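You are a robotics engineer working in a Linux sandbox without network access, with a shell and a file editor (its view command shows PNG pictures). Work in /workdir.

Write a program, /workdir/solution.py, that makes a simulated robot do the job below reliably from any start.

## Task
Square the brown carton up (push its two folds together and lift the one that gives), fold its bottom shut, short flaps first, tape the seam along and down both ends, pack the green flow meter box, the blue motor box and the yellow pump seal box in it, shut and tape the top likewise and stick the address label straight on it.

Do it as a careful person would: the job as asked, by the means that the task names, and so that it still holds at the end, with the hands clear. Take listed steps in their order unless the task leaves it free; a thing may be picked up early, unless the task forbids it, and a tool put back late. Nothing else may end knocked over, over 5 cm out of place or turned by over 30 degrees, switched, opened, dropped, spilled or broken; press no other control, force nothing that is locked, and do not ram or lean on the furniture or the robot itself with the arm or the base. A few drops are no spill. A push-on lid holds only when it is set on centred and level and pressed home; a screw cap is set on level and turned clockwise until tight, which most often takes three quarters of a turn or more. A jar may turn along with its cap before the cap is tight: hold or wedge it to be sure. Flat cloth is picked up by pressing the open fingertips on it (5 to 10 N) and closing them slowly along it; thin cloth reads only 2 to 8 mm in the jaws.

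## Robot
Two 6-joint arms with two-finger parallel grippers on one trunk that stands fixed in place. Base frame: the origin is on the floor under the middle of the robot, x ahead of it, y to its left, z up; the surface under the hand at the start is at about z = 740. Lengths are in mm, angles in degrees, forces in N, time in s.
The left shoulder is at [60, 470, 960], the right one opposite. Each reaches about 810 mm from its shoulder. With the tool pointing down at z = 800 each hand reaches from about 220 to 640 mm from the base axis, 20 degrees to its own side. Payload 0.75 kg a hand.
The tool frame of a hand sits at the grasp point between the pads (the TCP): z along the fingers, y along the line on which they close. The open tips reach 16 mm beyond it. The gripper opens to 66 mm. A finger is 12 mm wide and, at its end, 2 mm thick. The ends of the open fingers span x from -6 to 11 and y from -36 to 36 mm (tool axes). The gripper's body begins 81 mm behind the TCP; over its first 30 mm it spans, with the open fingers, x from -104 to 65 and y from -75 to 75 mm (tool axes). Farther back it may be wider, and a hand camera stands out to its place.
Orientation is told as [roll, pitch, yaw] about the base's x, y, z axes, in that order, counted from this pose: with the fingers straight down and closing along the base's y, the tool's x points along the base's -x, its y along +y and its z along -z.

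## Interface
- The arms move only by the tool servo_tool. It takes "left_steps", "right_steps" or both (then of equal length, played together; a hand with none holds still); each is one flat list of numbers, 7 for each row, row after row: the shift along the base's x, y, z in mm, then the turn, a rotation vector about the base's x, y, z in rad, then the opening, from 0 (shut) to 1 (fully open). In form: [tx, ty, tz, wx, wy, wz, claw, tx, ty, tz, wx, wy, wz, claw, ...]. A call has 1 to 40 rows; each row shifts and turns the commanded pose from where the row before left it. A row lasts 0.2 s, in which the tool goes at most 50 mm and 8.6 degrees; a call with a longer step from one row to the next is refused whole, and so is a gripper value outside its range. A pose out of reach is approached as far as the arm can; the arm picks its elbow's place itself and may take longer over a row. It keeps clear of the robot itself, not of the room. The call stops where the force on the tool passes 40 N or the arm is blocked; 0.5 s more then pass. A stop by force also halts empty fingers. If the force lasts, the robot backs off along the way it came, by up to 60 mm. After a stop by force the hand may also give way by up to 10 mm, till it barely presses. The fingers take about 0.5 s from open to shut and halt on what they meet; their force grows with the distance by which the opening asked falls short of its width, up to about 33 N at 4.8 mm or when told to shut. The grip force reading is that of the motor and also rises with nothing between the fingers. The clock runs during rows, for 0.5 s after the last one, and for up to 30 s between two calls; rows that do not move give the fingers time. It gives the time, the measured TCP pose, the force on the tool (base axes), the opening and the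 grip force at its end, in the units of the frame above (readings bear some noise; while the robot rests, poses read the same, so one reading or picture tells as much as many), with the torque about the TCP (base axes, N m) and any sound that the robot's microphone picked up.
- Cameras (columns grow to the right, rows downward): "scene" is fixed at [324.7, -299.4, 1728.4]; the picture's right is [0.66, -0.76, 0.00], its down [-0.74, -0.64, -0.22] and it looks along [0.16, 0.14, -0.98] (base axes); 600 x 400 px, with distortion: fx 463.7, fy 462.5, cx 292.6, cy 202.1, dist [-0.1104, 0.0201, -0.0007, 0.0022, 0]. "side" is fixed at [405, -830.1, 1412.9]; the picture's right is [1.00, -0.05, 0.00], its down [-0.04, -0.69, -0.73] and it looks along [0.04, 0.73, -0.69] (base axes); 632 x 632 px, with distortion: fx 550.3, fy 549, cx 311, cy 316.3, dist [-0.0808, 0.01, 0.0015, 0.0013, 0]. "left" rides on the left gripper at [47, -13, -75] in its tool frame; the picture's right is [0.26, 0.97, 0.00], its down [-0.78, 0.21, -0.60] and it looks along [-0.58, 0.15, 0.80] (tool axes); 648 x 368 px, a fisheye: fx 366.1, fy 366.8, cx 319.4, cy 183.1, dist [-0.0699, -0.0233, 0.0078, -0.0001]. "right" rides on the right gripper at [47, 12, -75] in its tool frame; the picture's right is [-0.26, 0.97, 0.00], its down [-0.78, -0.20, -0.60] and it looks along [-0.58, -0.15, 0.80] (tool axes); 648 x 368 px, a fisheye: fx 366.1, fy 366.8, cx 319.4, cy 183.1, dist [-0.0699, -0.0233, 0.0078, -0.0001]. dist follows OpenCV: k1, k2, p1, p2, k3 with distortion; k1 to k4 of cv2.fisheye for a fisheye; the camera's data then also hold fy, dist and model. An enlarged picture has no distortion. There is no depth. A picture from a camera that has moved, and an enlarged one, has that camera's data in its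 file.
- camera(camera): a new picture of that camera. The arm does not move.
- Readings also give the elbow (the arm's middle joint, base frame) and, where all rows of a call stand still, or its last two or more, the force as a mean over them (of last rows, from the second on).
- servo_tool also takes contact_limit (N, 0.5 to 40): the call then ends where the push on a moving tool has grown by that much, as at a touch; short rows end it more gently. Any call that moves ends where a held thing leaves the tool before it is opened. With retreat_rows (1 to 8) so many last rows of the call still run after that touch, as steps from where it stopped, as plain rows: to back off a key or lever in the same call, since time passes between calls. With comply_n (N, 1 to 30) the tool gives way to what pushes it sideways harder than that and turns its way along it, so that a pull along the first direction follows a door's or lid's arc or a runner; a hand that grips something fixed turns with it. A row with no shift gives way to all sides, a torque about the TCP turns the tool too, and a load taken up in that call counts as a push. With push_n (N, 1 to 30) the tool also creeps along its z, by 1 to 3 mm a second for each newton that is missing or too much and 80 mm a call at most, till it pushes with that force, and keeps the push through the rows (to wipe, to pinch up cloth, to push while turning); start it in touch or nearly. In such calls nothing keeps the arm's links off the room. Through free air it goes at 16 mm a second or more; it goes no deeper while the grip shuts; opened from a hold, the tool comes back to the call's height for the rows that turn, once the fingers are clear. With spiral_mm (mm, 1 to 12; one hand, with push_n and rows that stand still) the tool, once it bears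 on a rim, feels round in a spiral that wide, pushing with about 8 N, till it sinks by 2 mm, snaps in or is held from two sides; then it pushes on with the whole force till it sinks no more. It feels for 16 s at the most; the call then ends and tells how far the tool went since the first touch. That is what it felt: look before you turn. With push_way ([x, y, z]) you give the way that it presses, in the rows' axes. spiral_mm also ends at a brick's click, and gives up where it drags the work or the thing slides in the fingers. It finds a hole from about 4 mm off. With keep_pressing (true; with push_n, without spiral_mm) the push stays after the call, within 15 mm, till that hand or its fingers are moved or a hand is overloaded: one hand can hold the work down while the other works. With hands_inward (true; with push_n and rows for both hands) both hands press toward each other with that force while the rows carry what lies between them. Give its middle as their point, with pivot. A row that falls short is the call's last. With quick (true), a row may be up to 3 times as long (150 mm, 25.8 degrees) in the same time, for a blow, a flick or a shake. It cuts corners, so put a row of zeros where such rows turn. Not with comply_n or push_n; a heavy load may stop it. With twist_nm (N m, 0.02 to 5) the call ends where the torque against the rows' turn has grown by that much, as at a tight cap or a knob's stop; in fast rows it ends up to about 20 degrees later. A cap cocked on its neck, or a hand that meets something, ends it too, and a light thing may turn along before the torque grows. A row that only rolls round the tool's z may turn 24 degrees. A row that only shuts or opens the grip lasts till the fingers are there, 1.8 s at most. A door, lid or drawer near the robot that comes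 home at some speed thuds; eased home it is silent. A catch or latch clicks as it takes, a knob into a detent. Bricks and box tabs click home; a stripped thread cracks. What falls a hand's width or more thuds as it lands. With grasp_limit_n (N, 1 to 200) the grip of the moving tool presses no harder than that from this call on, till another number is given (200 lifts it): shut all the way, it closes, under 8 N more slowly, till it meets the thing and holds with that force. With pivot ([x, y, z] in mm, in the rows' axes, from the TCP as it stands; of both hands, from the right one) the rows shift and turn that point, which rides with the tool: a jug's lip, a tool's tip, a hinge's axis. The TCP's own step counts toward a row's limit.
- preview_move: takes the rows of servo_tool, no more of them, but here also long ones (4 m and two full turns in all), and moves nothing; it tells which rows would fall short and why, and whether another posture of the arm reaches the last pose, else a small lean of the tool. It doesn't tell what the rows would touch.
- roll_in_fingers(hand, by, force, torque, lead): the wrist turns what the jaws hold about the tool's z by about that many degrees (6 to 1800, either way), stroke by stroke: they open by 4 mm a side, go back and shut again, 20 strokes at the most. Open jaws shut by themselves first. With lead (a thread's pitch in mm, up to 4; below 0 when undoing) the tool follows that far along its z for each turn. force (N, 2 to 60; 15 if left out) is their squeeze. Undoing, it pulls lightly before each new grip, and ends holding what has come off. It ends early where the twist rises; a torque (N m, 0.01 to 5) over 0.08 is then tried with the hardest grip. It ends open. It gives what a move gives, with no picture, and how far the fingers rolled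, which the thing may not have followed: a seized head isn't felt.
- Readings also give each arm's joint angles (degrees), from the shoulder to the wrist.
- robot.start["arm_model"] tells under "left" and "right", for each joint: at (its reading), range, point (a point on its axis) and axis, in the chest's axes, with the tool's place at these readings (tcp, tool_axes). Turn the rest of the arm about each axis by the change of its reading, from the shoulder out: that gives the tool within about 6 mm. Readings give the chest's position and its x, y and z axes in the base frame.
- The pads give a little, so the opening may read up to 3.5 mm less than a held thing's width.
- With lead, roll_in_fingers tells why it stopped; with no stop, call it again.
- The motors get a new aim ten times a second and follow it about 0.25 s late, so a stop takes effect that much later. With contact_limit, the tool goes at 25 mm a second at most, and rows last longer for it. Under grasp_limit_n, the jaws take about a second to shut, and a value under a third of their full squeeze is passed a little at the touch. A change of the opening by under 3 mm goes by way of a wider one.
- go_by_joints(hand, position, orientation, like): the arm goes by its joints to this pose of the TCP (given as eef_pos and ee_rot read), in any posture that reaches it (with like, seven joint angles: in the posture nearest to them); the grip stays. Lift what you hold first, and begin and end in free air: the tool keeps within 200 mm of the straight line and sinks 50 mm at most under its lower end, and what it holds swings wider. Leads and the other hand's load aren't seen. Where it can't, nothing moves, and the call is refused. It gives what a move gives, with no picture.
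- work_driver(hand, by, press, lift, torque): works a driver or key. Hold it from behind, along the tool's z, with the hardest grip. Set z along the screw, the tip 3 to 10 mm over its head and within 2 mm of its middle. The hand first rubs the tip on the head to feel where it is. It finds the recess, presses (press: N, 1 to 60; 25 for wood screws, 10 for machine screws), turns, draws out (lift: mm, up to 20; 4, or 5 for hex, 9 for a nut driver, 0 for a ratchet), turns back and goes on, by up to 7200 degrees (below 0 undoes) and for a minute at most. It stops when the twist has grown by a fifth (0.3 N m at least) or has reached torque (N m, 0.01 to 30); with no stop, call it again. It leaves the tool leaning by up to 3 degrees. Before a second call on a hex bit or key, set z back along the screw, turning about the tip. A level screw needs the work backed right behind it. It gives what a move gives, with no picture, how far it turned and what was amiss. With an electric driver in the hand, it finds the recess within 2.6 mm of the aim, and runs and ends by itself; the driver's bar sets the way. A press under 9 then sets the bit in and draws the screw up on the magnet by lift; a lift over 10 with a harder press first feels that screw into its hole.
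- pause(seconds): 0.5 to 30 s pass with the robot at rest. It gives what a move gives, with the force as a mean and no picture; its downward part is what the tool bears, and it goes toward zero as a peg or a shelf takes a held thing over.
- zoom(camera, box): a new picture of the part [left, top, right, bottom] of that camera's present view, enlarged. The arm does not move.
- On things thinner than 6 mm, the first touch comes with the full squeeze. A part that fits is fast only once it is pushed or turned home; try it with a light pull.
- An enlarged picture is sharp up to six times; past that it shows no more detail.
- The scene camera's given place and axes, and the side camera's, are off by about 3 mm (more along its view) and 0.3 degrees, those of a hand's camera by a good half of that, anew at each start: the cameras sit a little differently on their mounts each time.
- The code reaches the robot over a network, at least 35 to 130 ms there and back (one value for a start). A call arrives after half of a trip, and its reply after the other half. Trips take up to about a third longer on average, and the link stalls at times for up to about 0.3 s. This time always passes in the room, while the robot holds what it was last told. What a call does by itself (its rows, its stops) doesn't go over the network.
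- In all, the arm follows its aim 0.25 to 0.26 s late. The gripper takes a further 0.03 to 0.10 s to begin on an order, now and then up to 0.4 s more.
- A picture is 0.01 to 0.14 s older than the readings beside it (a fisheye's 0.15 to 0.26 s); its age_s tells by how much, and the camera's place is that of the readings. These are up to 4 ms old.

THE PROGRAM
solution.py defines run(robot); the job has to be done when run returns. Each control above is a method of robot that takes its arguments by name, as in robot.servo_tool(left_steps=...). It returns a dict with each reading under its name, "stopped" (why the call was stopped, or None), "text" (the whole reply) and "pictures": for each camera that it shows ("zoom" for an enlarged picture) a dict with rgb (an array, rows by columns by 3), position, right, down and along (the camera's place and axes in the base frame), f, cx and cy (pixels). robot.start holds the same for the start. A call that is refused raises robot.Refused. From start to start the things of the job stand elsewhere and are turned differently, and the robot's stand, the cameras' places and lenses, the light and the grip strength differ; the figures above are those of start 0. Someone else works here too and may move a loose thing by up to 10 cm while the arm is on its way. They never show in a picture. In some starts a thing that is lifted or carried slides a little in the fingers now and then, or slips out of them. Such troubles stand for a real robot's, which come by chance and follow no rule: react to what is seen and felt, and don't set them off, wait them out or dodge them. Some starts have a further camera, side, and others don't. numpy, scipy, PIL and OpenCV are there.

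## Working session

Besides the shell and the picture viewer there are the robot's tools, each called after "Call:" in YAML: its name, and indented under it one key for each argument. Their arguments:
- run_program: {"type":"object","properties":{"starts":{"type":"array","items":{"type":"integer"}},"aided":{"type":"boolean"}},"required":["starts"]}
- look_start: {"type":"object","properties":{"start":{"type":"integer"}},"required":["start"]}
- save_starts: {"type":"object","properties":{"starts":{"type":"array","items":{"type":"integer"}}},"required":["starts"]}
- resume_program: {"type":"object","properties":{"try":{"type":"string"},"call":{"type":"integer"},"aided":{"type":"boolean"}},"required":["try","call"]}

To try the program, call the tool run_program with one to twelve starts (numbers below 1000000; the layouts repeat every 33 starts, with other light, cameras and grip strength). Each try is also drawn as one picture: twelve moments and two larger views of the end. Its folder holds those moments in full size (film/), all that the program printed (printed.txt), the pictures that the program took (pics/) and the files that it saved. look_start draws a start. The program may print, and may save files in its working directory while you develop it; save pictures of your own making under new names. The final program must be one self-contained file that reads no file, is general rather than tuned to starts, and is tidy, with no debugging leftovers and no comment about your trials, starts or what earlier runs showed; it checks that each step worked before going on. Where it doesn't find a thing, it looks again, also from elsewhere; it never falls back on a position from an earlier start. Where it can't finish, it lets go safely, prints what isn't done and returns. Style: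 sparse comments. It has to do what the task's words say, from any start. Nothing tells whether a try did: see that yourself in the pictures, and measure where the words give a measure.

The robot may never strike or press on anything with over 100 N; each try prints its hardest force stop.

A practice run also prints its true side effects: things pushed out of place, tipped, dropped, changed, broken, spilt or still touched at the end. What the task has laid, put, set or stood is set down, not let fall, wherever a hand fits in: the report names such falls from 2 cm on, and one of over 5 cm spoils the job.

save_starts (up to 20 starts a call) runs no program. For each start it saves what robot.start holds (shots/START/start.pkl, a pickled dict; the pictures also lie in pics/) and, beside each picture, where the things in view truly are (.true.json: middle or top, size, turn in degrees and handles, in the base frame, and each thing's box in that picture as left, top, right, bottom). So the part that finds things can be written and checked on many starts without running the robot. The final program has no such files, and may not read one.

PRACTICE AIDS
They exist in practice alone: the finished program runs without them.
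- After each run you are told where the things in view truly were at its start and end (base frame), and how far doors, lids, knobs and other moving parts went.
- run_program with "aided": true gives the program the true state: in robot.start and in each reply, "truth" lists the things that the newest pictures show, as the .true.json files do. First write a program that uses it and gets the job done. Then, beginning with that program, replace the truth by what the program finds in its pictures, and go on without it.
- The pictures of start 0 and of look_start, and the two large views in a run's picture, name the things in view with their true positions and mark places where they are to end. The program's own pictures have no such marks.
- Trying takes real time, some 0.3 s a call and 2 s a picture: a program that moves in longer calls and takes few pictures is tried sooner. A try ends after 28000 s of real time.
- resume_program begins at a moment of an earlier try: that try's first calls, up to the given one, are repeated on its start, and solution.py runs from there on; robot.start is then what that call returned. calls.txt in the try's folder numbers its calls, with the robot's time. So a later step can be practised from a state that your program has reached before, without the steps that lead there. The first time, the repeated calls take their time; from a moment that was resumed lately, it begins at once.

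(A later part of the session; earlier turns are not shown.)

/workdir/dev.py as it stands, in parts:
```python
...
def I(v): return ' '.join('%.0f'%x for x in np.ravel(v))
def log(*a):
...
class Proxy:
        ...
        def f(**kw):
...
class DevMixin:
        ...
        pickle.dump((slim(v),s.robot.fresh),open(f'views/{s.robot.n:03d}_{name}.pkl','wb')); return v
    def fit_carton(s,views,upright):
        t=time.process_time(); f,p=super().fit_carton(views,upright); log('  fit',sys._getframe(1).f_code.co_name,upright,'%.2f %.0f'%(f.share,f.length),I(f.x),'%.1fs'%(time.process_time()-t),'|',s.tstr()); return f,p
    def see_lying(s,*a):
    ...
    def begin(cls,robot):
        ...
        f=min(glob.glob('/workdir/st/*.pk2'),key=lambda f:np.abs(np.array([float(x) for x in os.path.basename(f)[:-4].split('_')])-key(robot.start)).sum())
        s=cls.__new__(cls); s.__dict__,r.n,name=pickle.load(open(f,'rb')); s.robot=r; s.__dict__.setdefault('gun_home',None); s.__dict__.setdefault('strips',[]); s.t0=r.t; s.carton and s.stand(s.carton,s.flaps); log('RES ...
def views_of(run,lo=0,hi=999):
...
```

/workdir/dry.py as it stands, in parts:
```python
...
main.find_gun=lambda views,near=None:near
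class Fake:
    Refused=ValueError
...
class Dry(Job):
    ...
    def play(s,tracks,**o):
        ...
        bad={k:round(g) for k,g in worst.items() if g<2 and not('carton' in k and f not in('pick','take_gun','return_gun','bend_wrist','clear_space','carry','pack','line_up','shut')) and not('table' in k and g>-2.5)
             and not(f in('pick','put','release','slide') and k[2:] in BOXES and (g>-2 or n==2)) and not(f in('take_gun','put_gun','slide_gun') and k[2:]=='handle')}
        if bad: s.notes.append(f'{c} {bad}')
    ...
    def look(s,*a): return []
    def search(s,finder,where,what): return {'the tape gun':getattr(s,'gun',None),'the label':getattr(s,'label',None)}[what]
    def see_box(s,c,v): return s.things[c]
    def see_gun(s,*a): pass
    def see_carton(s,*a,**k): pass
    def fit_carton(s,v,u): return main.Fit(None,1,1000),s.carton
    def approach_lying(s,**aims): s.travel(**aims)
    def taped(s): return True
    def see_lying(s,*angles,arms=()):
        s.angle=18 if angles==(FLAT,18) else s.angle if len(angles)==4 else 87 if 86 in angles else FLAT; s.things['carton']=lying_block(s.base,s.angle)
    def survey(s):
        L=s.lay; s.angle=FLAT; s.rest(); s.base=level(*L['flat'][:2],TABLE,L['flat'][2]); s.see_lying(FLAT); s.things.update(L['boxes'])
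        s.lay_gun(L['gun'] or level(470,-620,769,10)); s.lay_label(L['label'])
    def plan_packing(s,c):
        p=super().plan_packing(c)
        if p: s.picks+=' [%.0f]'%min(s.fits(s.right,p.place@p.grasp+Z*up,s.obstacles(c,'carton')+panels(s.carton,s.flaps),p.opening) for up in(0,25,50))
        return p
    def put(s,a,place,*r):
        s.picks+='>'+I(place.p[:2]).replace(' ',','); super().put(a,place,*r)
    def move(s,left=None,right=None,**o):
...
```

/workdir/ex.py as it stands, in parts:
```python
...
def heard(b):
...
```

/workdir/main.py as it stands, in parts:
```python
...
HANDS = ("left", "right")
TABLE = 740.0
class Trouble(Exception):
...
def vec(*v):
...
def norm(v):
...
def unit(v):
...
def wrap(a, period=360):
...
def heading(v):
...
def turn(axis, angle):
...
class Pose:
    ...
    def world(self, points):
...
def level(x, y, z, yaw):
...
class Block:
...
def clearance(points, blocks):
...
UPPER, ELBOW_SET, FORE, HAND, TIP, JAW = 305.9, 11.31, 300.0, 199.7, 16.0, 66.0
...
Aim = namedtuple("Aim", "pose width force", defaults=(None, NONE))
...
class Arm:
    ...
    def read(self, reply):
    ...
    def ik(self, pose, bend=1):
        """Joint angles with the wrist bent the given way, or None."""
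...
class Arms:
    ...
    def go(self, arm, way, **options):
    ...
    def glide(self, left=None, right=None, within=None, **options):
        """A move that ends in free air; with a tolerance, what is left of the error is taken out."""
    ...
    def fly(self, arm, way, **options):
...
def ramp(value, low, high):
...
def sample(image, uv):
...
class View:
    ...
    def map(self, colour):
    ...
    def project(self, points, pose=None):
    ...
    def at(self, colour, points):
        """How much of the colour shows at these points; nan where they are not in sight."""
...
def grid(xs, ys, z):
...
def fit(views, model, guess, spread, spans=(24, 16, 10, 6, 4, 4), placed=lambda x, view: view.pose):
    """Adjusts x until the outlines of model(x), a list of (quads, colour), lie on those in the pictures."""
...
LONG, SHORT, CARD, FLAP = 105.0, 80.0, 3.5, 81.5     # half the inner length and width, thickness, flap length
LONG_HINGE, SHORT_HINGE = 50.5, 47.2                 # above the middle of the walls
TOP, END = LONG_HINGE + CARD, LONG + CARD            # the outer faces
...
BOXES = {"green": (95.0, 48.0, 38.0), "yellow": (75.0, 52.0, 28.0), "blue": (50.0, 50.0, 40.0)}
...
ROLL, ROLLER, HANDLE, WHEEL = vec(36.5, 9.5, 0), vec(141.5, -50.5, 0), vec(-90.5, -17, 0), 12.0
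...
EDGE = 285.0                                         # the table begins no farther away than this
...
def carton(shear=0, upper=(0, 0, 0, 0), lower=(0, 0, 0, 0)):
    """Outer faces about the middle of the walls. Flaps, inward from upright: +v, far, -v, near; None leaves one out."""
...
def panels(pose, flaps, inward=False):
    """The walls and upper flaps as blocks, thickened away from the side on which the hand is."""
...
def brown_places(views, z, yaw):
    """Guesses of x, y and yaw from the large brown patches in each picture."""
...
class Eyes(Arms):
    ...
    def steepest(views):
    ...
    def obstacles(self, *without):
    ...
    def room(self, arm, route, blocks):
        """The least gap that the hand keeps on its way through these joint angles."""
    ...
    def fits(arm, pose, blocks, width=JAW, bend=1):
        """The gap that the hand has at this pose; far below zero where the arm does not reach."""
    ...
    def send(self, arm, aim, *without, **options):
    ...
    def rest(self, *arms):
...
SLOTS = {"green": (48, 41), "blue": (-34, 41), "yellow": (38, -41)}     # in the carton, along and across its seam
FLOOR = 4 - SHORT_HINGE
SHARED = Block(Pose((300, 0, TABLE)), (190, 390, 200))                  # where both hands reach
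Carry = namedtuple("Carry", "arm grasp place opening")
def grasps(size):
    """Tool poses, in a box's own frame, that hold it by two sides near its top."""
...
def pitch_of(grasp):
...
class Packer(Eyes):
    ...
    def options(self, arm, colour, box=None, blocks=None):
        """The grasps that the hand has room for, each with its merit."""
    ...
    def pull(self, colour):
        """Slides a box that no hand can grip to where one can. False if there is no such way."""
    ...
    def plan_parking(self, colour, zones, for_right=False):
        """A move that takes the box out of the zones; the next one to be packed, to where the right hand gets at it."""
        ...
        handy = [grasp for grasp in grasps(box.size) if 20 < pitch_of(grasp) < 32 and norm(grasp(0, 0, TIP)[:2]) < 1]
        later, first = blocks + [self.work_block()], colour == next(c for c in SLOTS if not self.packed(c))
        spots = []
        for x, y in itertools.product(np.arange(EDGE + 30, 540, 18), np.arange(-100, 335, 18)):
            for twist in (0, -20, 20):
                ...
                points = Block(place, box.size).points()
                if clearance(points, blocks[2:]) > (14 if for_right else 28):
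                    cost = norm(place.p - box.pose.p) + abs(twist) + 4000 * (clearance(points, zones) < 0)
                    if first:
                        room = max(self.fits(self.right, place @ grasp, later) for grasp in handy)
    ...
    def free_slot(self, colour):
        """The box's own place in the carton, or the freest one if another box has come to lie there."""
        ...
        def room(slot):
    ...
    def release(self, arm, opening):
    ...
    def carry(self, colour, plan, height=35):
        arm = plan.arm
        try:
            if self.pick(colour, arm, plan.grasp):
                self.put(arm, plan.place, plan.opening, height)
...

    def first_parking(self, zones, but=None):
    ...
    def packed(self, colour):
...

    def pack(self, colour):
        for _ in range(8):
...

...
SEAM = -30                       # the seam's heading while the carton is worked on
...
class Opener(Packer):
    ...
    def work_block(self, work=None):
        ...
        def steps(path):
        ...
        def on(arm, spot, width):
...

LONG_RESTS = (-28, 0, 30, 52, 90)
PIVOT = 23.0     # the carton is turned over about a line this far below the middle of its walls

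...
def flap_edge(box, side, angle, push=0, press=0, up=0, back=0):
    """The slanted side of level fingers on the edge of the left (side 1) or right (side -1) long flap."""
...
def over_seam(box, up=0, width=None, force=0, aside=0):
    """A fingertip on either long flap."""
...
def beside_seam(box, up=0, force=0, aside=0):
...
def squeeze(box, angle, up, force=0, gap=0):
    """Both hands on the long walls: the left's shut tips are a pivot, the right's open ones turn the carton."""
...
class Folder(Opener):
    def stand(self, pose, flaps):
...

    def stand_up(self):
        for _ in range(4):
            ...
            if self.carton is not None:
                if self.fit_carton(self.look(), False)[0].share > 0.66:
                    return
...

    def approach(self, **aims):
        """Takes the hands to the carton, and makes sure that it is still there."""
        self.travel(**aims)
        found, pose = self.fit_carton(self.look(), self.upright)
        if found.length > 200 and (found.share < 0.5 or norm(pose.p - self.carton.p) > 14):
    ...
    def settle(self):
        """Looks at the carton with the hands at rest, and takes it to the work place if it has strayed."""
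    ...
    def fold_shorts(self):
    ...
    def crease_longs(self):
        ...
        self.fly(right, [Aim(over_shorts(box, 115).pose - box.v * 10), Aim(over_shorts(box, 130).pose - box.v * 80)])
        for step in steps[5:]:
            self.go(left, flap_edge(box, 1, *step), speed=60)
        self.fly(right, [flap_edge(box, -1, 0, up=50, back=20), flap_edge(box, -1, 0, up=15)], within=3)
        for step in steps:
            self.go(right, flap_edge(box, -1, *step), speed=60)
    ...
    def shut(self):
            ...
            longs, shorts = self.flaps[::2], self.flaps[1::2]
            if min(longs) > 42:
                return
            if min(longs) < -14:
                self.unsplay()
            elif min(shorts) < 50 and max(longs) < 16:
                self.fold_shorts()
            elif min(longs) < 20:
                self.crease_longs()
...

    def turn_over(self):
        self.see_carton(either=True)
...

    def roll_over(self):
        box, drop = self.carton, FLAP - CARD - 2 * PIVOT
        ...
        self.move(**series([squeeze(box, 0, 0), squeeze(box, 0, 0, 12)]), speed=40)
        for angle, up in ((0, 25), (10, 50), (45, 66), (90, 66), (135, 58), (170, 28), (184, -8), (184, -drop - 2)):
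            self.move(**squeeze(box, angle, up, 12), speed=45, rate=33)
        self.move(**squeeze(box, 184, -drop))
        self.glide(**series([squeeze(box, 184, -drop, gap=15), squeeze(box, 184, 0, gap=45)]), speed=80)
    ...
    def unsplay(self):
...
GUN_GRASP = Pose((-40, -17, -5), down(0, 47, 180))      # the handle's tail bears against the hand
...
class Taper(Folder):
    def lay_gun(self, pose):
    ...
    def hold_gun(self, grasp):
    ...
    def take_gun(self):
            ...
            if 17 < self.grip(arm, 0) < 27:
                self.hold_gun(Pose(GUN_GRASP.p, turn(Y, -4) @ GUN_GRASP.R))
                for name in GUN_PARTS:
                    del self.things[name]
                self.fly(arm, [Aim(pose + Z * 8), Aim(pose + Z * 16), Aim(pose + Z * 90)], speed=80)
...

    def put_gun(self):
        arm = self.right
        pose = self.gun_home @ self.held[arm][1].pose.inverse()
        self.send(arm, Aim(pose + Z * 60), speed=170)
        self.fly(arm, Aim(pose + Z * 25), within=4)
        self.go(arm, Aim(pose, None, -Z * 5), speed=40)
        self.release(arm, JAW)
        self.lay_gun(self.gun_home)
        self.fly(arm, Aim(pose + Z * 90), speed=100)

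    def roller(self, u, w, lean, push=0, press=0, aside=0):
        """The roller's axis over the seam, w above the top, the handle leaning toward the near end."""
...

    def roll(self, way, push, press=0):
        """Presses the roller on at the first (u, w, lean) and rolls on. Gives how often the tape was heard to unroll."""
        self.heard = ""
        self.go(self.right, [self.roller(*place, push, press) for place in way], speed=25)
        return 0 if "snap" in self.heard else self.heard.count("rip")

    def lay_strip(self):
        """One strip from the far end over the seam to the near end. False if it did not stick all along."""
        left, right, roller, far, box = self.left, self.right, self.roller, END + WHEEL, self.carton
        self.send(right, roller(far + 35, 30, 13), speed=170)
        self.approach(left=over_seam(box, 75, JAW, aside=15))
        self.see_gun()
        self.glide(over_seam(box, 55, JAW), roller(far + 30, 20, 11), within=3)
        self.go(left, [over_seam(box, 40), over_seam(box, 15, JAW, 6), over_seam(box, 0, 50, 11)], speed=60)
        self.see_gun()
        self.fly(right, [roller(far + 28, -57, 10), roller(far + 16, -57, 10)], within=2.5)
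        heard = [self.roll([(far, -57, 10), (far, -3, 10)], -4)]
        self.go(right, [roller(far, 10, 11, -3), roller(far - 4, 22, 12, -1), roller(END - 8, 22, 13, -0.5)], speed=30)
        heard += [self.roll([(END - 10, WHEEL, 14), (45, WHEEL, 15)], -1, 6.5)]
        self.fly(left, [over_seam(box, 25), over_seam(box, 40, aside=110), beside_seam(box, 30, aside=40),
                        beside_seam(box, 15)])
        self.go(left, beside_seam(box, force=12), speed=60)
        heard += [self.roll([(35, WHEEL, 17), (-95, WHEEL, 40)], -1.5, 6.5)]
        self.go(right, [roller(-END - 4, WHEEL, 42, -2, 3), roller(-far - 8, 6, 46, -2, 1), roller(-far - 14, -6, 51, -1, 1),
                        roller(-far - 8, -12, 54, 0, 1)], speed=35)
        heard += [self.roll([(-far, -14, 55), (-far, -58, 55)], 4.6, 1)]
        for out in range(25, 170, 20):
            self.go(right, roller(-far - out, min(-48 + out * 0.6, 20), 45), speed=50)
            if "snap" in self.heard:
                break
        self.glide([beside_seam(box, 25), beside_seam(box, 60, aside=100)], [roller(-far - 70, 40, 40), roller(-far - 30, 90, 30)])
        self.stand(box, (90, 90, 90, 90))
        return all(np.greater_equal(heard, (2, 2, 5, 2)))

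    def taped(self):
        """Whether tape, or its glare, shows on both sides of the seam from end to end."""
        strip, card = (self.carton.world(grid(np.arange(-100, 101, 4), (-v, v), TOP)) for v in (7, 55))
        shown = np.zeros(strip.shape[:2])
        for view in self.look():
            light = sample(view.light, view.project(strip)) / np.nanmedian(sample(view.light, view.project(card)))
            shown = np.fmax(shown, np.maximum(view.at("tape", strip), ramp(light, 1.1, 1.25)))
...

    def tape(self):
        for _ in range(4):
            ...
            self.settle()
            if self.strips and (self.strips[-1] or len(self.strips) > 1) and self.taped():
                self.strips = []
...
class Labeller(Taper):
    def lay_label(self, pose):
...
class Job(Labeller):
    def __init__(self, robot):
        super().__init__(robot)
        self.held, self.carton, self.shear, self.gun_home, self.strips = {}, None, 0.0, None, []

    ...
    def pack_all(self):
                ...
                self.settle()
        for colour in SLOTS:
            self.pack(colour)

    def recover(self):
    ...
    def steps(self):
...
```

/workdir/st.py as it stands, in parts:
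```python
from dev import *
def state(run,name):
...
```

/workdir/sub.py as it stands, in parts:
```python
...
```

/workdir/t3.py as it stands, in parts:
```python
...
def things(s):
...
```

```bash
cd /workdir; cat > e5.py <<'E'
from sub import *
between('h','    def fit_carton(','    def stand_up(','''    def fit_carton(self, views):
        """The best fit of the standing carton: where and as it was, else with other flaps, else in another place."""
        lower, height = ((90,) * 4, TABLE + TOP) if self.upright else ((0,) * 4, TABLE + LONG_HINGE + FLAP)

        def model(x):
            return [(level(x[0], x[1], height, x[2]).world(carton(x[3], x[4:], lower)), "brown")]

        def fitted(guess):
            return fit(views, model, guess, (20, 20, 8, 2, 4, 4, 4, 4), (40, 28, 18, 12, 7, 4, 4))

        def better(old, guesses):
            new = max(map(fitted, guesses), key=lambda f: f.share, default=old)
            return new if new.share > old.share + 0.03 else old

        found = fitted((*self.carton.p[:2], self.carton.yaw, self.shear, *self.flaps))
        if found.share < 0.6:
            places = brown_places(views, height + 40, self.carton.yaw)
            found = better(found, [(*place, self.shear, *self.flaps) for place in places])
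        rests = (-28, 0) if self.upright else (0, 30, 52)
        for flaps in ([4, 6], [4], [6], [5], [7]):
            if found.share < 0.82 and all(self.outlined(i - 4) for i in flaps):
                angles = (0, 80) if flaps[0] % 2 else rests
                found = better(found, [np.where(np.isin(range(8), flaps), angle, found.x) for angle in angles])
        return found, level(*found.x[:2], height, wrap(found.x[2] - SEAM, 180) + SEAM)

    def outlined(self, flap):
        """Whether the carton's outline tells this flap's angle. Over the carton's own bottom it doesn't."""
        return flap % 2 == 0 and self.flaps[flap] < 16 if self.upright else min(self.flaps) < 88

    def uncovered(self, flap, views):
        """Whether a box shows where the flap should lie over it."""
        a, b, _, c = self.carton.world(carton(0, self.flaps, (None,) * 4)[2 * flap + 1])
        points = grid(np.arange(12, norm(b - a) - 12, 4), np.arange(8, FLAP - 12, 4), 1) @ vec(unit(b - a), unit(c - a), a)
        return (np.fmax.reduce([view.at(colour, points) for view in views for colour in BOXES]) > 0.5).sum() > 24

    def see_carton(self):
        def finder(views):
            found, pose = self.fit_carton(views)
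            return (found.x, pose, views) if found.share > 0.62 and found.length > 300 else None

        x, pose, views = self.search(finder, self.carton.p, "the carton")
        flaps = [x[4 + i] if self.outlined(i) else self.flaps[i] for i in range(4)]
        self.shear = x[3]
        self.stand(pose, np.roll(flaps, 2 * (abs(wrap(pose.yaw - x[2])) > 90)))
        if self.upright:
            self.stand(pose, [0 if 25 < angle < 88 and self.uncovered(i, self.steepest(views)) else angle
                              for i, angle in enumerate(self.flaps)])

''')
sub('h','LONG_RESTS = (-28, 0, 30, 52, 90)\n','')
sub('h','self.fit_carton(self.look(), False)[0]','self.fit_carton(self.look())[0]')
sub('h','self.fit_carton(self.look(), self.upright)','self.fit_carton(self.look())')
sub('h','''            if min(longs) > 42:
                return
            if min(longs) < -14:
                self.unsplay()
            elif min(shorts) < 50 and max(longs) < 16:
                self.fold_shorts()
''','''            if min(longs) > 42 and (min(shorts) > 50 or not self.upright):
                return
            if min(longs) < -14:
                self.unsplay()
            elif min(shorts) < 50 and max(longs) < 16:
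                self.fold_shorts()
            elif min(shorts) < 50 and self.upright:
                break
''')
sub('h','''        for step in steps[5:]:
            self.go(left, flap_edge(box, 1, *step), speed=60)
''','''        for step in steps[5:]:
            self.go(left, flap_edge(box, 1, *step), speed=60)
        self.stand(box, (32, 86, *self.flaps[2:]))
''')
between('h','    def turn_over(','    def roll_over(','')
sub('h','''        for angle, up in ((0, 25), (10, 50), (45, 66), (90, 66), (135, 58), (170, 28), (184, -8), (184, -drop - 2)):
            self.move(**squeeze(box, angle, up, 12), speed=45, rate=33)
''','''        for angle, up in ((0, 25), (10, 50), (45, 66), (90, 66), (135, 58), (170, 28), (184, -8), (184, -drop - 2)):
            self.move(**squeeze(box, angle, up, 12), speed=45, rate=33)
''')
sub('i','''                self.hold_gun(Pose(GUN_GRASP.p, turn(Y, -4) @ GUN_GRASP.R))
''','''                self.hold_gun(Pose(GUN_GRASP.p, turn(Y, -4) @ GUN_GRASP.R))
                self.gun_taken = pose
''')
between('i','    def put_gun(','    def roller(','''    def put_gun(self):
        arm, pose = self.right, self.gun_taken
        self.send(arm, Aim(pose + Z * 60), speed=170)
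        self.fly(arm, Aim(pose + Z * 25), within=3)
        self.go(arm, Aim(pose + Z * 14), speed=40)
        self.go(arm, Aim(pose, None, -Z * 2), speed=20, contact_limit=14)
        self.release(arm, JAW)
        self.lay_gun(self.gun)
        self.fly(arm, Aim(pose + Z * 90), speed=100)

''')
between('i','    def roll(','    def tape(','''    def roll(self, way, push, press=0):
        """Presses the roller on at the first (u, w, lean) and rolls on."""
        self.go(self.right, [self.roller(*place, push, press) for place in way], speed=25)

    def unrolled(self):
        """How often the tape has been heard to unroll since this was last asked."""
        heard, self.heard = self.heard, ""
        return 0 if "snap" in heard else heard.count("rip")

    def lay_strip(self):
        """One strip from the far end over the seam to the near end. False if it did not stick all along."""
        left, right, roller, far, box = self.left, self.right, self.roller, END + WHEEL, self.carton
        self.send(right, roller(far + 35, 30, 13), speed=170)
        self.approach(left=over_seam(box, 75, JAW, aside=15))
        self.see_gun()
        self.glide(over_seam(box, 55, JAW), roller(far + 30, 20, 11), within=3)
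        self.go(left, [over_seam(box, 40), over_seam(box, 15, JAW, 6), over_seam(box, 0, 50, 11)], speed=60)
        self.see_gun()
        self.fly(right, [roller(far + 28, -57, 10), roller(far + 16, -57, 10)], within=2.5)
        self.unrolled()
        self.roll([(far, -57, 10), (far, -3, 10)], -4)
        self.go(right, [roller(far, 10, 11, -3), roller(far - 4, 22, 12, -1), roller(END - 8, 22, 13, -0.5)], speed=30)
        stuck = [self.unrolled() >= 2]
        self.roll([(END - 10, WHEEL, 14), (45, WHEEL, 15)], -1, 6.5)
        self.fly(left, [over_seam(box, 25), over_seam(box, 40, aside=110), beside_seam(box, 30, aside=40),
                        beside_seam(box, 15)])
        self.go(left, beside_seam(box, force=12), speed=60)
        self.roll([(35, WHEEL, 17), (-95, WHEEL, 40)], -1.5, 6.5)
        stuck += [self.unrolled() >= 7]
        self.go(right, [roller(-END - 4, WHEEL, 42, -2, 3), roller(-far - 8, 6, 46, -2, 1), roller(-far - 14, -6, 51, -1, 1),
                        roller(-far - 8, -12, 54, 0, 1)], speed=35)
        self.roll([(-far, -14, 55), (-far, -58, 55)], 4.6, 1)
        stuck += [self.unrolled() >= 2]
        for out in range(25, 170, 20):
            self.go(right, roller(-far - out, min(-48 + out * 0.6, 20), 45), speed=50)
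            if "snap" in self.heard:
                break
        self.glide([beside_seam(box, 25), beside_seam(box, 60, aside=100)], [roller(-far - 70, 40, 40), roller(-far - 30, 90, 30)])
        self.stand(box, (90, 90, 90, 90))
        return all(stuck)

    def taped(self, box, glare=True):
        """Whether tape, or its glare, shows on both sides of the seam from end to end."""
        strip, card = (box.world(grid(np.arange(-100, 101, 4), (-v, v), TOP)) for v in (7, 55))
        shown = np.zeros(strip.shape[:2])
        for view in self.look():
            light = sample(view.light, view.project(strip)) / np.nanmedian(sample(view.light, view.project(card)))
            shown = np.fmax(shown, np.maximum(view.at("tape", strip), ramp(light, 1.1, 1.25) * glare))
        return (shown < 0.4).sum(0).max() <= 4

    def turn_over(self):
        for _ in range(4):
            self.rest()
            self.see_carton()
            x, y, yaw = *self.carton.p[:2], self.carton.yaw
            bottom_up = level(x, y, TABLE + LONG_HINGE + FLAP, yaw)
            if not self.taped(bottom_up, glare=not self.upright):
                self.stand(level(x, y, TABLE + TOP, yaw), (0, 0, 0, 0))
                return
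            self.stand(bottom_up, (90, 90, 90, 90))
            self.settle()
            self.roll_over()
        raise Trouble("the carton does not turn over")

''')
sub('i','and self.taped():','and self.taped(self.carton):')
E
./py e5.py; ./mk
python3 - <<'E'
import re
s=open('/workdir/dev.py').read()
s=s.replace("def fit_carton(s,views,upright):","def fit_carton(s,views):").replace("super().fit_carton(views,upright); log('  fit',sys._getframe(1).f_code.co_name,upright,","super().fit_carton(views); log('  fit',sys._getframe(1).f_code.co_name,")
s=s.replace("def taped(s):\n        r=super().taped()","def unrolled(s):\n        r=super().unrolled(); log('  rips',r); return r\n    def uncovered(s,*a):\n        r=super().uncovered(*a); r and log('  uncovered',a[0]); return r\n    def taped(s,*a,**k):\n        r=super().taped(*a,**k)")
open('/workdir/dev.py','w').write(s)
s=open('/workdir/dry.py').read()
s=s.replace("def fit_carton(s,v,u)","def fit_carton(s,v)").replace("def taped(s): return True","def taped(s,b,glare=True): return glare")
open('/workdir/dry.py','w').write(s)
E
cat > t32.py <<'E'
from st import *
s=state('079_start23','flip'); s.stand(s.carton,(-26,0,-26,0))
V,T=views_of('079_start23',360,372); print([(v.n,I([*v.est['carton'].p,v.est['carton'].yaw]),I(v.est['flaps'])) for v in V][:1]); s.stand(V[0].est['carton'],V[0].est['flaps'])
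s.things['green']=Block(level(310,134,759,47),(95,48,38))
o=s.options(s.right,'green'); print([(round(m,1),round(pitch_of(g)),I(g(0,0,TIP)[:2])) for m,g in o]); print(s.plan_packing('green'))
box=s.things['green']; u,v=s.free_slot('green'); blocks=s.obstacles('green','carton')[2:]+panels(s.carton,s.flaps)
for score,grasp in o[:6]:
  best=[]
  for du,dv,roll,lean in itertools.product((-6,0,6),(-5,0,5),(14,20),(22,26,30)):
    dip=(pitch_of(grasp)-lean); R=turn(X,roll)@turn(Y,dip)@turn(Z,-heading(grasp.w)); place=s.carton@Pose((u+du,v+dv,FLOOR+np.abs(R[2])@box.size/2),R)
    q=s.right.ik(place@grasp)
    best.append((round(min(s.fits(s.right,place@grasp+Z*up,blocks,57) for up in (0,30))),round(clearance(Block(place,box.size).points(),blocks)),du,dv,roll,lean,q is not None and I(q)))
  print(round(pitch_of(grasp)),sorted(best,reverse=True)[:2])
for run,n,fl in (('079_start0',632,(52,86,52,86)),('079_start0',555,(0,80,0,80)),('076_start3',468,(0,80,0,80)),('076_start3',468,(52,86,52,86)),('076_start3',505,(52,86,52,86)),('076_start3',441,(0,80,0,80))):
    V,T=views_of(run,n-1,n+1); V=s.steepest([v for v in V if v.name not in HANDS]); s.stand(V[0].est['carton'],fl); print(run,n,fl,[s.uncovered(i,V) for i in range(4)])
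E
./py t32.py
```

```text
[(366, '399 -124 794 -30', '-26 -0 -23 82')]
[(9.1, 14, '-26 0'), (11.8, 22, '0 0'), (10.7, 22, '-13 0'), (7.9, 22, '-26 0'), (10.8, 30, '0 0'), (9.6, 30, '-13 0'), (-0.3, 30, '-26 0'), (5.9, 38, '0 0'), (2.7, 38, '-13 0')]
None
14 [(-17, 1, 6, 5, 20, 26, '53 37 94 -45 34 123'), (-17, 1, 6, 0, 20, 26, '53 36 96 -46 34 124')]
22 [(-12, 4, 6, 5, 14, 22, '49 40 88 -31 39 104'), (-12, 3, 6, 0, 14, 22, '48 39 89 -32 38 104')]
22 [(-16, 4, 6, 5, 20, 22, '50 37 94 -38 31 114'), (-16, 4, 6, 0, 20, 22, '50 36 96 -38 30 114')]
22 [(-17, 14, -6, -5, 20, 26, '55 36 98 -47 34 127'), (-17, 9, -6, 0, 20, 26, '55 36 96 -47 34 126')]
30 [(-15, 2, 6, 5, 14, 26, '50 40 88 -38 40 111'), (-15, 2, 6, 0, 14, 26, '50 39 90 -38 40 111')]
30 [(-16, 2, 6, 5, 20, 26, '51 37 94 -45 34 121'), (-16, 2, 6, 0, 20, 26, '51 36 96 -46 33 122')]
079_start0 632 (52, 86, 52, 86) [np.False_, np.True_, np.False_, np.False_]
079_start0 555 (0, 80, 0, 80) [np.False_, np.True_, np.False_, np.True_]
076_start3 468 (0, 80, 0, 80) [np.True_, np.False_, np.False_, np.False_]
076_start3 468 (52, 86, 52, 86) [np.True_, np.False_, np.True_, np.False_]
076_start3 505 (52, 86, 52, 86) [np.False_, np.False_, np.False_, np.False_]
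076_start3 441 (0, 80, 0, 80) [np.True_, np.True_, np.False_, np.True_]
```

```bash
cd /workdir; cat > e6.py <<'E'
from sub import *
sub('f','''        for x, y in itertools.product(np.arange(EDGE + 30, 540, 18), np.arange(-100, 335, 18)):''','''        for x, y in itertools.product(np.arange(EDGE + 30, 590, 18), np.arange(-100, 335, 18)):''')
sub('f','''                if clearance(points, blocks[2:]) > (14 if for_right else 28):
                    cost = norm(place.p - box.pose.p) + abs(twist) + 4000 * (clearance(points, zones) < 0)
''','''                gap = clearance(points, blocks[2:])
                if gap > 14:
                    cost = norm(place.p - box.pose.p) + abs(twist) + 4000 * (clearance(points, zones) < 0)
                    cost += 0 if for_right else 40 * max(0, 28 - gap)
''')
sub('f','''        later, first = blocks + [self.work_block()], colour == next(c for c in SLOTS if not self.packed(c))
''','''        later = blocks + [self.work_block()]
        first = for_right or self.carton is None and colour == next(iter(SLOTS))
''')
between('f','    def pack(self',None,'''    def packing_move(self, colour):
        """What to carry next, and how, to get this box into the carton; None if there is no way."""
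        zones = [self.work_block()]
        plan = self.plan_packing(colour)
        if plan:
            return colour, plan, 190
        plan = self.plan_parking(colour, zones, for_right=True)
        if plan and norm((plan.place.p - self.things[colour].pose.p)[:2]) + abs(wrap(
                plan.place.yaw - self.things[colour].pose.yaw, 180)) > 12:
            return colour, plan
        hemmed = [] if self.options(self.left, colour) else [Block(self.things[colour].pose, (220, 220, 100))]
        return self.first_parking(zones + [SHARED] + hemmed, colour)[1]

    def pack(self):
        """The boxes in their order, unless a later one has to go first to make room."""
        for _ in range(16):
            views = self.look()
            for colour in BOXES:
                if not self.packed(colour) or colour == self.last_carried:
                    self.see_box(colour, views)
            left_out = [colour for colour in SLOTS if not self.packed(colour)]
            if not left_out:
                return
            move = self.packing_move(left_out[0])
            if not move and not self.options(self.left, left_out[0]) and self.pull(left_out[0]):
                continue
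            move = move or next(filter(None, map(self.packing_move, left_out[1:])), None)
            if not move:
                break
            self.carry(*move)
        raise Trouble("the boxes do not get into the carton")
''')
sub('f','''        arm = plan.arm
        try:
''','''        arm, self.last_carried = plan.arm, colour
        try:
''')
sub('k','''        for colour in SLOTS:
            self.pack(colour)
''','''        self.pack()
''')
sub('k','''self.held, self.carton, self.shear, self.gun_home, self.strips = {}, None, 0.0, None, []''','''self.held, self.carton, self.shear, self.strips = {}, None, 0.0, []
        self.gun_home = self.last_carried = None''')
E
./py e6.py; ./mk
python3 - <<'E'
s=open('/workdir/dry.py').read()
s=s.replace("        s.lay_gun(L['gun'] or level(470,-620,769,10)); s.lay_label(L['label'])","""        s.lay_gun(L['gun'] or level(470,-620,769,10)); s.lay_label(L['label'])
        s.rng=np.random.default_rng([s.k,SEED])
        for _ in range(50*bool(SEED)):
            c=list(BOXES)[s.rng.integers(3)]; b=s.things[c]; n=Block(level(*(b.pose.p+turn(Z,s.rng.uniform(0,360))@X*s.rng.uniform(30,100)),b.pose.yaw+s.rng.normal()*15),b.size)
            if clearance(n.points(),s.obstacles(c))>8 and n.pose.p[0]>EDGE+20 and n.pose.p[1]<340: s.things[c]=n; break""")
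s=s.replace("super().put(a,place,*r)","""c=s.held[a][0]; super().put(a,place,*r)
        if SEED: b=s.things[c]; s.things[c]=Block(level(*(b.pose.p+s.rng.normal(size=3)*(3,3,0)),b.pose.yaw+s.rng.normal()*3),b.size)
    def roll_over(s):
        super().roll_over()
        if SEED: s.stand(level(*(s.carton.p+s.rng.normal(size=3)*(6,6,0)),s.carton.yaw+s.rng.normal()*2),s.flaps)""")
s=s.replace("class Fake:","SEED=int(os.environ.get('S',0))\nclass Fake:")
open('/workdir/dry.py','w').write(s)
s=open('/workdir/dev.py').read()
s=s.replace("s.__dict__.setdefault('gun_home',None);","s.__dict__.setdefault('gun_home',None); s.__dict__.setdefault('last_carried',None);")
open('/workdir/dev.py','w').write(s)
E
cat > t33.py <<'E'
from st import *
s=state('079_start17','flip'); s.stand(s.carton,(-26,0,-26,0))
for c in SLOTS:
    t=time.process_time(); m=s.packing_move(c); print(c,m and (m[0],m[1].arm.hand,I(m[1].place.p)),time.process_time()-t)
E
./py t33.py; N=2 ./py dry.py 17 23 4 14
```

```text
green ('yellow', 'left', '315 242 754') 0.9756386610000001
blue ('blue', 'left', '315 80 760') 0.7379564530000002
yellow ('yellow', 'left', '333 152 754') 0.517492727
17 741s 420 -150 -90 0  Lg22>423,278 Lb22>477,62 slider slidelr Ly14>315,242 Lb22>315,152 Lb6>441,98 Lb6>315,152 Lb6>441,98 Lb6>315,152 Lb6>441,98 Lb6>315,152 Lb6>441,98 Lb6 => packing: the boxes do not get into the carton @ pack_all:[2033, 1188]
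      take_gun:1788 {'r-table': -5}
      put_gun:1811 {'r-table': -13}
23 758s 420 -150 -90 39  Lb22>441,152 slidelr Lg22>315,134 [10] Rg22>454,-110 Lb22>315,134 [8] Rb22>383,-69 Ly22>315,170 [2] Ry30>407,-172 => ok
      take_gun:1788 {'r-table': -5}
      put_gun:1811 {'r-table': -13}
4 797s 420 -150 -90 0  Ly30>459,152 Lb22>387,224 Rg38>315,134 slider slidelr [10] Rg22>439,-120 Lb22>315,170 [8] Rb30>368,-79 Ly22>315,170 [2] Ry30>392,-182 => ok
      take_gun:1788 {'r-table': -5}
      put_gun:1811 {'r-table': -13}
14 810s 420 -195 -90 23  Ly22>441,116 Rg46>495,26 slidelr Lb22>315,242 Lg30>333,152 [10] Rg22>439,-120 Lb22>315,170 [8] Rb30>368,-79 Ly22>315,170 [2] Ry30>392,-182 => ok
      take_gun:1788 {'r-table': -5}
      put_gun:1811 {'r-table': -13}
```

```bash
cd /workdir; cat > t33.py <<'E'
from st import *
s=state('079_start17','flip'); s.stand(s.carton,(-26,0,-26,0))
s.things['yellow']=Block(level(315,242,754,70),s.things['yellow'].size)
box=s.things['green']; blocks=s.obstacles('green'); later=blocks+[s.work_block()]
handy=[g for g in grasps(box.size) if 20<pitch_of(g)<32 and norm(g(0,0,TIP)[:2])<1]
ways=s.options(s.left,'green'); print(I([*box.pose.p,box.pose.yaw]),[(round(pitch_of(g)),round(heading(g.w)),round(m)) for m,g in ways if norm(g(0,0,TIP)[:2])<1])
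for y in range(62,190,18):
  o=[]
  for x in (315,333,351):
    for tw in (0,-20,20):
      place=level(x,y,759,heading(vec(x,y,0)-s.right.shoulder)+tw); P=Block(place,box.size).points()
      room=max(s.fits(s.right,place@g,later) for g in handy)
      l=max(min(s.fits(s.left,place@level(0,0,0,t)@g+Z*up,blocks) for up in (0,50)) for _,g in ways for t in (0,180))
      o.append('%3.0f/%3.0f/%3.0f'%(clearance(P,blocks[2:]),max(room,-99),max(l,-99)))
  print(y,*o)
E
./py t33.py
```

```text
422 281 759 64 [(6, 0, 0), (14, 0, -1), (22, 0, -1), (30, 0, -1), (38, 0, -3), (6, 180, 0), (14, 180, -1), (22, 180, -1), (30, 180, -1), (38, 180, 3), (46, 180, 6)]
62  31/-29/ 37  36/-14/ 32  18/-45/ 32  17/-43/ 25  32/-28/ 26  13/-42/ 26   9/-57/ 12  21/-39/ 15  16/-41/ 22
80  40/-21/ 40  48/ -5/ 32  27/-28/ 40  26/-35/ 30  37/-19/ 33  31/-31/ 28  27/-47/ 15  34/-29/ 28  33/-33/ 20
98  49/-13/ 47  49/  3/ 36  36/-11/ 43  35/-27/ 32  48/-11/ 31  49/-15/ 31  45/-30/ 23  38/-19/ 33  50/-28/ 21
116  32/ -5/ 50  31/ 12/ 39  36/ -2/ 44  29/-19/ 38  39/ -0/ 35  35/ -6/ 32  36/-13/ 29  49/-11/ 34  33/-18/ 21
134  15/  4/ 49  13/ 22/ 36  19/ 11/ 43  11/ -4/ 42  26/ 10/ 32  19/ -3/ 35  26/-11/ 34  39/  2/ 27  15/-22/ 29
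152  -1/ 10/ 44   1/ 26/ 37   2/  4/ 45   1/ -1/ 43  13/ 22/ 33   2/ -4/ 43  19/  6/ 38  27/-99/ 32   3/-99/ 34
170  -9/ 20/ 39  -6/-99/ 32  -9/-99/ 48  -6/-99/ 40   3/-99/ 29  -9/-99/ 41  10/-99/ 35  13/-99/ 23  -3/-99/ 32
188  -9/-99/ 33  -9/-99/ 18  -9/-99/ 37  -9/-99/ 26  -4/-99/ 13  -9/-99/ 36   2/-99/ 20   4/-99/  7  -9/-99/ 30
```

```bash
cd /workdir; cat > e7.py <<'E'
from sub import *
sub('f','SHARED = Block(Pose((300, 0, TABLE)), (190, 390, 200))   ','SHARED = Block(Pose((300, 20, TABLE)), (190, 420, 200))  ')
between('f','    def pack(self',None,'''    def pack(self):
        """The boxes in their order, unless a later one has to go first to make room."""
        order = list(SLOTS)
        for _ in range(18):
            views = self.look()
            for colour in BOXES:
                if not self.packed(colour) or colour == self.last_carried:
                    self.see_box(colour, views)
            order = [colour for colour in dict.fromkeys(order + list(SLOTS)) if not self.packed(colour)]
            if not order:
                return
            move = self.packing_move(order[0])
            if move:
                self.carry(*move)
            elif self.options(self.left, order[0]) or not self.pull(order[0]):
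                order = order[1:] + order[:1]
        raise Trouble("the boxes do not get into the carton")
''')
E
./py e7.py; ./mk; sed -i "s/not(f in('take_gun','put_gun','slide_gun') and k\[2:\]=='handle')/not(f in('take_gun','put_gun','slide_gun') and k[2:] in('handle','table'))/" dry.py; N=2 ./py dry.py 17 2; cat src/g_flat.py
```

```text
17 837s 420 -150 -90 0  Lg22>423,278 Lb22>477,62 slider slidelr Ly14>333,278 Lg22>315,152 [10] Rg22>454,-110 Lb22>315,152 [8] Rb30>383,-69 Ly22>315,170 [2] Ry30>407,-172 => ok
      release:1113 {'r-table': -13}
      take_label:1949 {'l-label': -2}
2 811s 420 -165 -100 37  Ly22>315,278 Lb22>549,242 slidelr slidelr Lg22>315,152 [10] Rg22>454,-110 Lb22>315,152 [8] Rb30>383,-69 Ly22>315,170 [2] Ry30>407,-172 => ok
      release:1113 {'r-table': -13}
      take_label:1949 {'l-label': -2}

# ---------------------------------------------------------------- squaring the carton up

MIDDLE = Pose((SHORT, 0, 0))     # of the flat carton, from the middle of the wall that it lies on
NEARER = -25                     # where along the folds the fingers touch
SEAM = -30                       # the seam's heading while the carton is worked on


def lying_block(base, angle=0, margin=0, height=None):
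    run, rise = 2 * SHORT * cos(angle), 2 * SHORT * sin(angle) + 2 * CARD
    return Block(base @ Pose((run / 2, 0, rise / 2)),
                 (2 * (LONG + CARD + margin) + abs(run), 2 * (LONG_HINGE + FLAP + margin), height or rise))


def left_fold(base, gap=0, up=0, force=NONE):
    """The edge of the shut fingertips against the lower layer."""
    return tips(base(-LONG - 1.5 - gap, NEARER, 1.3 + up), down(base.yaw, 40, 90), 0, force)


def right_fold(base, angle, gap=0, up=0, force=NONE):
    """The corner of the shut fingertips between the layers."""
    point = base(LONG + 2 * SHORT * cos(angle) + 5.4 + gap, NEARER, 2 * SHORT * sin(angle) + 0.9 + up)
    return tips(point, down(base.yaw + 180, 26), 0, force)


def cradle(base, angle, gap=0, up=0, push=0, press=0):
    """One open finger lies on the upper wall, the other hooks behind the rising fold."""
    height = 2 * SHORT * sin(angle) - 11
    along = 2 * SHORT * cos(angle) - 4
    if angle > 60:
        along = max(along, ((height - CARD) * cos(angle) + CARD) / sin(angle))
    R = down(base.yaw + 180, 16, -90)
    return tips(base(LONG + along + gap, NEARER, height + up) + R[:, 1] * JAW / 2, R, JAW, -base.u * push - Z * press)


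def flap_pinch(pose, angle, out=0, pitch=6):
    """At the bottom flap of the lying carton's upper wall."""
    hinge = pose(SHORT * cos(angle), SHORT * sin(angle) + CARD / 2, LONG_HINGE + 45 + out)
    return Pose(hinge, turn(pose.u, -pitch) @ pose.R @ down(180))


class Opener(Packer):
    def see_lying(self, *angles):
        def finder(views):
            spread = (20, 20, 6, 12 if max(angles) > FLAT else 0.5)
            found = best_fit(views, lying_model, [(*self.base.p[:2], self.base.yaw, a) for a in angles], spread)
            if found.share < 0.6 and max(angles) > FLAT:
                guesses = [(x - SHORT * cos(a) * cos(yaw), y - SHORT * cos(a) * sin(yaw), yaw, a) for a in angles
                           for x, y, yaw in brown_places(views, TABLE + SHORT * sin(a), self.base.yaw) if yaw < -40]
                found = best_fit(views, lying_model, guesses + [found.x], spread, spans=(50, 40, 30, 20, 12, 7, 4))
            if found.share > 0.6 and found.length > 350:
                return found.x
            return find_flat(views) if min(angles) <= FLAT else None

        x, y, yaw, self.angle = self.search(finder, self.base.p, "the carton")
        self.base = level(x, y, TABLE, yaw)
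        self.things["carton"] = lying_block(self.base, self.angle)

    def approach_lying(self, **aims):
        """Takes the hands to the lying carton, and makes sure that it is still there."""
        self.travel(**aims)
        found = fit(self.look(), lying_model, (*self.base.p[:2], self.base.yaw, self.angle), (20, 20, 6, 1))
        if found.length > 200 and (found.share < 0.5 or norm(found.x[:2] - self.base.p[:2]) > 12):
            raise Trouble("the carton has moved")

    def fixtures(self):
        return self.obstacles("carton", *BOXES)

    def flat_room(self, base):
        block = lying_block(base, height=150)
        return min(block.gap(thing.points()) for thing in self.fixtures()[2:])

    def unease(self, base):
        """How badly the flat carton lies for being opened."""
        blocks = self.fixtures()
        gaps = [self.flat_room(base), self.fits(self.left, left_fold(base, -14).pose, blocks, 0),
                self.fits(self.left, left_fold(base, 14).pose, blocks, 0),
                self.fits(self.right, right_fold(base, FLAT, 12).pose, blocks, 0),
                self.fits(self.right, cradle(base, 16, 25).pose, blocks),
                self.fits(self.right, flap_pinch(lying(base, 90), 90), blocks, 0)]
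        away = norm((base.p[:2] - (420, -150)) * (1, 0.5)) + 3 * abs(base.yaw + 90)
        return away + 10 * sum(max(0, 14 - gap) for gap in gaps)

    def work_block(self, work=None):
        return Block((work or self.work) @ Pose((0, 0, 92)), (2 * LONG + 15, 2 * SHORT + 90, 184))

    def work_zone(self, work):
        return Block(work @ Pose((15, 5, 0)), (330, 260, 300))

    def crowding(self, work):
        """How badly the standing carton would be placed here."""
        blocks, hands = self.fixtures(), squeeze(work + Z * TOP, 184, 2 * PIVOT, gap=25)
        gaps = [self.work_zone(work).gap(block.points()) + 14 for block in blocks[2:]]
        gaps += [self.fits(arm, hands[arm.hand].pose, blocks, hands[arm.hand].width) for arm in self.both]
        return norm(work.p[:2] - (400, -120)) + 5 * sum(max(0, 14 - gap) for gap in gaps)

    def choose_places(self):
        places = [level(x, y, TABLE, yaw) for x in range(390, 451, 15) for y in range(-210, 11, 15)
                  for yaw in (-100, -90, -80)]
        self.opening_place = min(places, key=self.unease)
        if self.unease(self.base) < self.unease(self.opening_place) + 35:
            self.opening_place = self.base
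        self.work = min((level(x, y, TABLE, SEAM) for x in (385, 400, 415) for y in (-130, -120, -105)),
                        key=self.crowding)

    def drag_path(self):
        """Poses of the flat carton on its way to where it is opened: shifted, turned, shifted."""
        start, end = self.base @ MIDDLE, self.opening_place @ MIDDLE
        need = min(10, self.flat_room(self.base) - 1, self.flat_room(self.opening_place) - 1)
        paths = [[start, end]] + [[start, level(x, y, TABLE, start.yaw), level(x, y, TABLE, end.yaw), end]
                                  for x in range(340, 461, 30) for y in range(-300, -89, 30)]

        def steps(path):
            poses = path[:1]
            for a, b in zip(path, path[1:]):
                n = int(max(norm(b.p - a.p) / 25, abs(wrap(b.yaw - a.yaw)) / 8)) + 1
                poses += [a.toward(b, t) for t in np.arange(1, n + 1) / n]
            return [pose @ MIDDLE.inverse() for pose in poses]

        def cost(path):
            length = sum(norm(b.p - a.p) for a, b in zip(path, path[1:]))
            return length + 20 * max(0, need - min(map(self.flat_room, steps(path))))

        return steps(min(paths, key=cost))

    def zones(self):
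        place = self.opening_place
        return [lying_block(base, 0, 18, 300) for base in self.drag_path()] + [
            Block(place @ Pose((-LONG - 80, NEARER, 0)), (160, 100, 300)), self.work_zone(self.work),
            Block(place, (300, 310, 300))]

    def drag(self):
        """Two hands turn and shift the flat carton. Where the left does not reach it, the right shifts it alone."""
        def on(arm, spot, width):
            return self.pressing(arm, [base(*spot, 10) for base in path], width, "carton")

        was, path = self.base, self.drag_path()
        ways = dict(left=max((on(self.left, (-75, v), 0) for v in (0, 50, -50, 100, -100)), key=len),
                    right=on(self.right, (205, 0), 0))
        if min(map(len, ways.values())) < min(3, len(path)):
            shift = (self.opening_place @ MIDDLE).p - (was @ MIDDLE).p
            path = [was + shift * t for t in np.linspace(0, 1, 9)]
            path = list(itertools.takewhile(lambda base: self.flat_room(base) > min(5, self.flat_room(was) - 6), path))
            ways = dict(right=on(self.right, (SHORT, 0), JAW))
        count = min(map(len, ways.values()))
        if count < 2:
            raise Trouble("no hand can shift the flat carton")
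        self.approach_lying(**{hand: Aim(way[0].pose + Z * 40, way[0].width) for hand, way in ways.items()})
        self.slide({hand: way[:count] for hand, way in ways.items()}, 7)
        self.base = path[count - 1]

    def line_up(self):
        for _ in range(6):
            self.choose_places()
            self.clear_space(self.zones())
            if self.opening_place is self.base:
                return
            self.drag()
            self.things["carton"] = lying_block(self.base, FLAT)
            self.rest()
            self.see_lying(FLAT)
        if self.unease(self.base) > 250:
            raise Trouble("the flat carton does not come to where it can be opened")

    def pop(self, rise, force):
        """Pushes the two folds together and lifts the right one. False if the carton does not open."""
        base, (left, right) = self.base, self.both
        self.approach_lying(left=left_fold(base, 12, 35), right=right_fold(base, FLAT, 10, 30))
        self.glide(left_fold(base, 9, 12), right_fold(base, FLAT, 7, 5), within=2.5)
        self.move(left_fold(base, 9, 0, -Z * 4), right_fold(base, 0, 7, 1.7, -Z * 4), speed=40)
        rise += right.pose.p[2] - right.goal.p[2]
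        aim = right_fold(base, FLAT, 6, rise)
        for _ in range(5):
            self.fly(right, aim, speed=40)
            if abs(right.pose.p[2] - aim.pose.p[2]) < 1:
                break
        self.go(left, left_fold(base, 9, 0, -Z))
        base = base + base.u * (6 + (right.pose.p - aim.pose.p) @ base.u)

        def both(angle, push):
            line = unit(right_fold(base, angle).pose.p - left_fold(base).pose.p)
            return dict(left=left_fold(base, 0, 0, line * push - Z * 5), right=right_fold(base, angle, 0, rise, -line * push))

        self.go(left, [left_fold(base, 0, 0, base.u * 3 - Z), both(FLAT, 5)["left"]], speed=30)
        self.move(**series([both(FLAT, 6), both(FLAT + 1, 10), both(FLAT + 2, force)]), speed=30)
        span = norm(right.tip - left.tip)
        self.move(**series([both(angle, force) for angle in (7, 12, 20, 30)]), speed=50)
        gives = norm(right.tip - left.tip) < span - 6
        self.move(**series([both(*step) for step in ((42, 10), (55, 8), (42, 5), (30, 3)) * gives + ((20, 2),)]), speed=80)
        self.move(left_fold(base, 0, 0, -Z * 4), [right_fold(base, 12, 8), right_fold(base, 12, 22, 8)], speed=80)
        self.fly(right, right_fold(base, 14, 22, 75))
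        self.base = base
        self.see_lying(FLAT, 18)
        return self.angle > 9

    def overbend(self):
        """Leans the walls over as far as they go and holds them there, so that they spring back to square."""
        base, angle = self.base, self.angle
        steps = [a for a in (40, 60, 75, 88) if a > angle + 8]
        if angle < 70 and norm(self.left.tip - left_fold(base).pose(0, 0, TIP)) > 20:
            self.send(self.left, left_fold(base, 12, 35))
            self.fly(self.left, left_fold(base, 6, 8), within=3)
        self.approach_lying(right=cradle(base, angle, 14, 50))
        if angle < 70:
            self.go(self.left, left_fold(base, 0, 0, base.u * 2 - Z * 5))
        self.fly(self.right, cradle(base, angle, 14, 8), within=3)
        self.go(self.right, [cradle(base, angle, 10), cradle(base, angle, 0, 0, 2, 2)], speed=50)
        for a in steps:
            self.go(self.right, cradle(base, a, 0, 0, 3, np.interp(a, (40, 88), (2, 9))), speed=60)
        if angle < 70:
            away = left_fold(base, 40, 60)
            self.fly(self.left, [away, Aim(away.pose - base.u * 80 + Z * 100)])
        for a in (100, 115, 128, 136):
            self.go(self.right, cradle(base, a, 0, 0, 4, 12), speed=50)
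        self.wait(12)
        self.go(self.right, [cradle(base, a, 0, 0, 0, f) for a, f in ((120, 8), (105, 6), (92, 3))], speed=70)
        self.fly(self.right, [cradle(base, 84, 4), cradle(base, 84, 10, 60)], speed=70)
        self.angle = 86
        self.things["carton"] = lying_block(base, self.angle)
        self.rest()
        self.see_lying(86, 60, 20)

    def square_up(self):
        self.see_lying(FLAT, 18, 60, 86)
        for rise, force in ((0, 15), (-1.5, 19), (1.5, 19), (0, 21)) if self.angle < 9 else ():
            self.see_lying(FLAT)
            self.line_up()
            if self.pop(rise, force):
                break
            self.glide(left_fold(self.base, 20, 60))
            self.rest()
        for _ in range(3):
            if 9 < self.angle < 83:
                self.overbend()
        if self.angle < 78:
            raise Trouble("the carton does not open and stay square")

    def lift_by_flap(self):
        """Takes the lying carton by a bottom flap and stands it on its open top flaps."""
        arm, start = self.right, lying(self.base, self.angle)
        pinch = flap_pinch(start, self.angle)
        self.approach_lying(right=Aim(flap_pinch(start, self.angle, 62, 18) + Z * 6, 40))
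        self.fly(arm, Aim(flap_pinch(start, self.angle, 58, 16)), within=3)
        self.go(arm, Aim(pinch), speed=80)
        if not 0.5 < self.grip(arm, 0) < 7:
            self.grip(arm, 40)
            raise Trouble("the right hand missed the carton's flap")
        self.held[arm] = "carton", None
        self.stand(self.work + Z * (LONG_HINGE + FLAP), (0, 0, 0, 0))
        grasp = start.inverse() @ flap_pinch(start, self.angle, 0, 0)
        end = self.work @ level(0, 0, LONG_HINGE + FLAP, 180)
        corners, swing = carton().reshape(-1, 3), wrap(end.yaw - start.yaw + 90) - 90
        aims = []
        for pitch, share in ((0, 0), (15, 0.02), (30, 0.06), (50, 0.14), (70, 0.24), (90, 0.4), (90, 0.7), (90, 1)):
            R = turn(Z, swing * share) @ self.base.R @ turn(X, 90 - pitch)
            x, y, _ = start.p + (end.p - start.p) * min(1, share * 1.5)
            aims.append(Aim(Pose((x, y, TABLE + 28 - (corners @ R[2]).min()), R) @ grasp))
        self.fly(arm, aims, speed=110)
        self.go(arm, Aim(end @ grasp, None, -Z * 2), speed=50)
        self.release(arm, 30)
        self.fly(arm, [Aim(end @ grasp + Z * 5), Aim(end @ grasp + Z * 85)], speed=100)
```

```bash
cd /workdir
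./mk; cp devsol.py solution.py; cat stop.txt
```

```text
label
```

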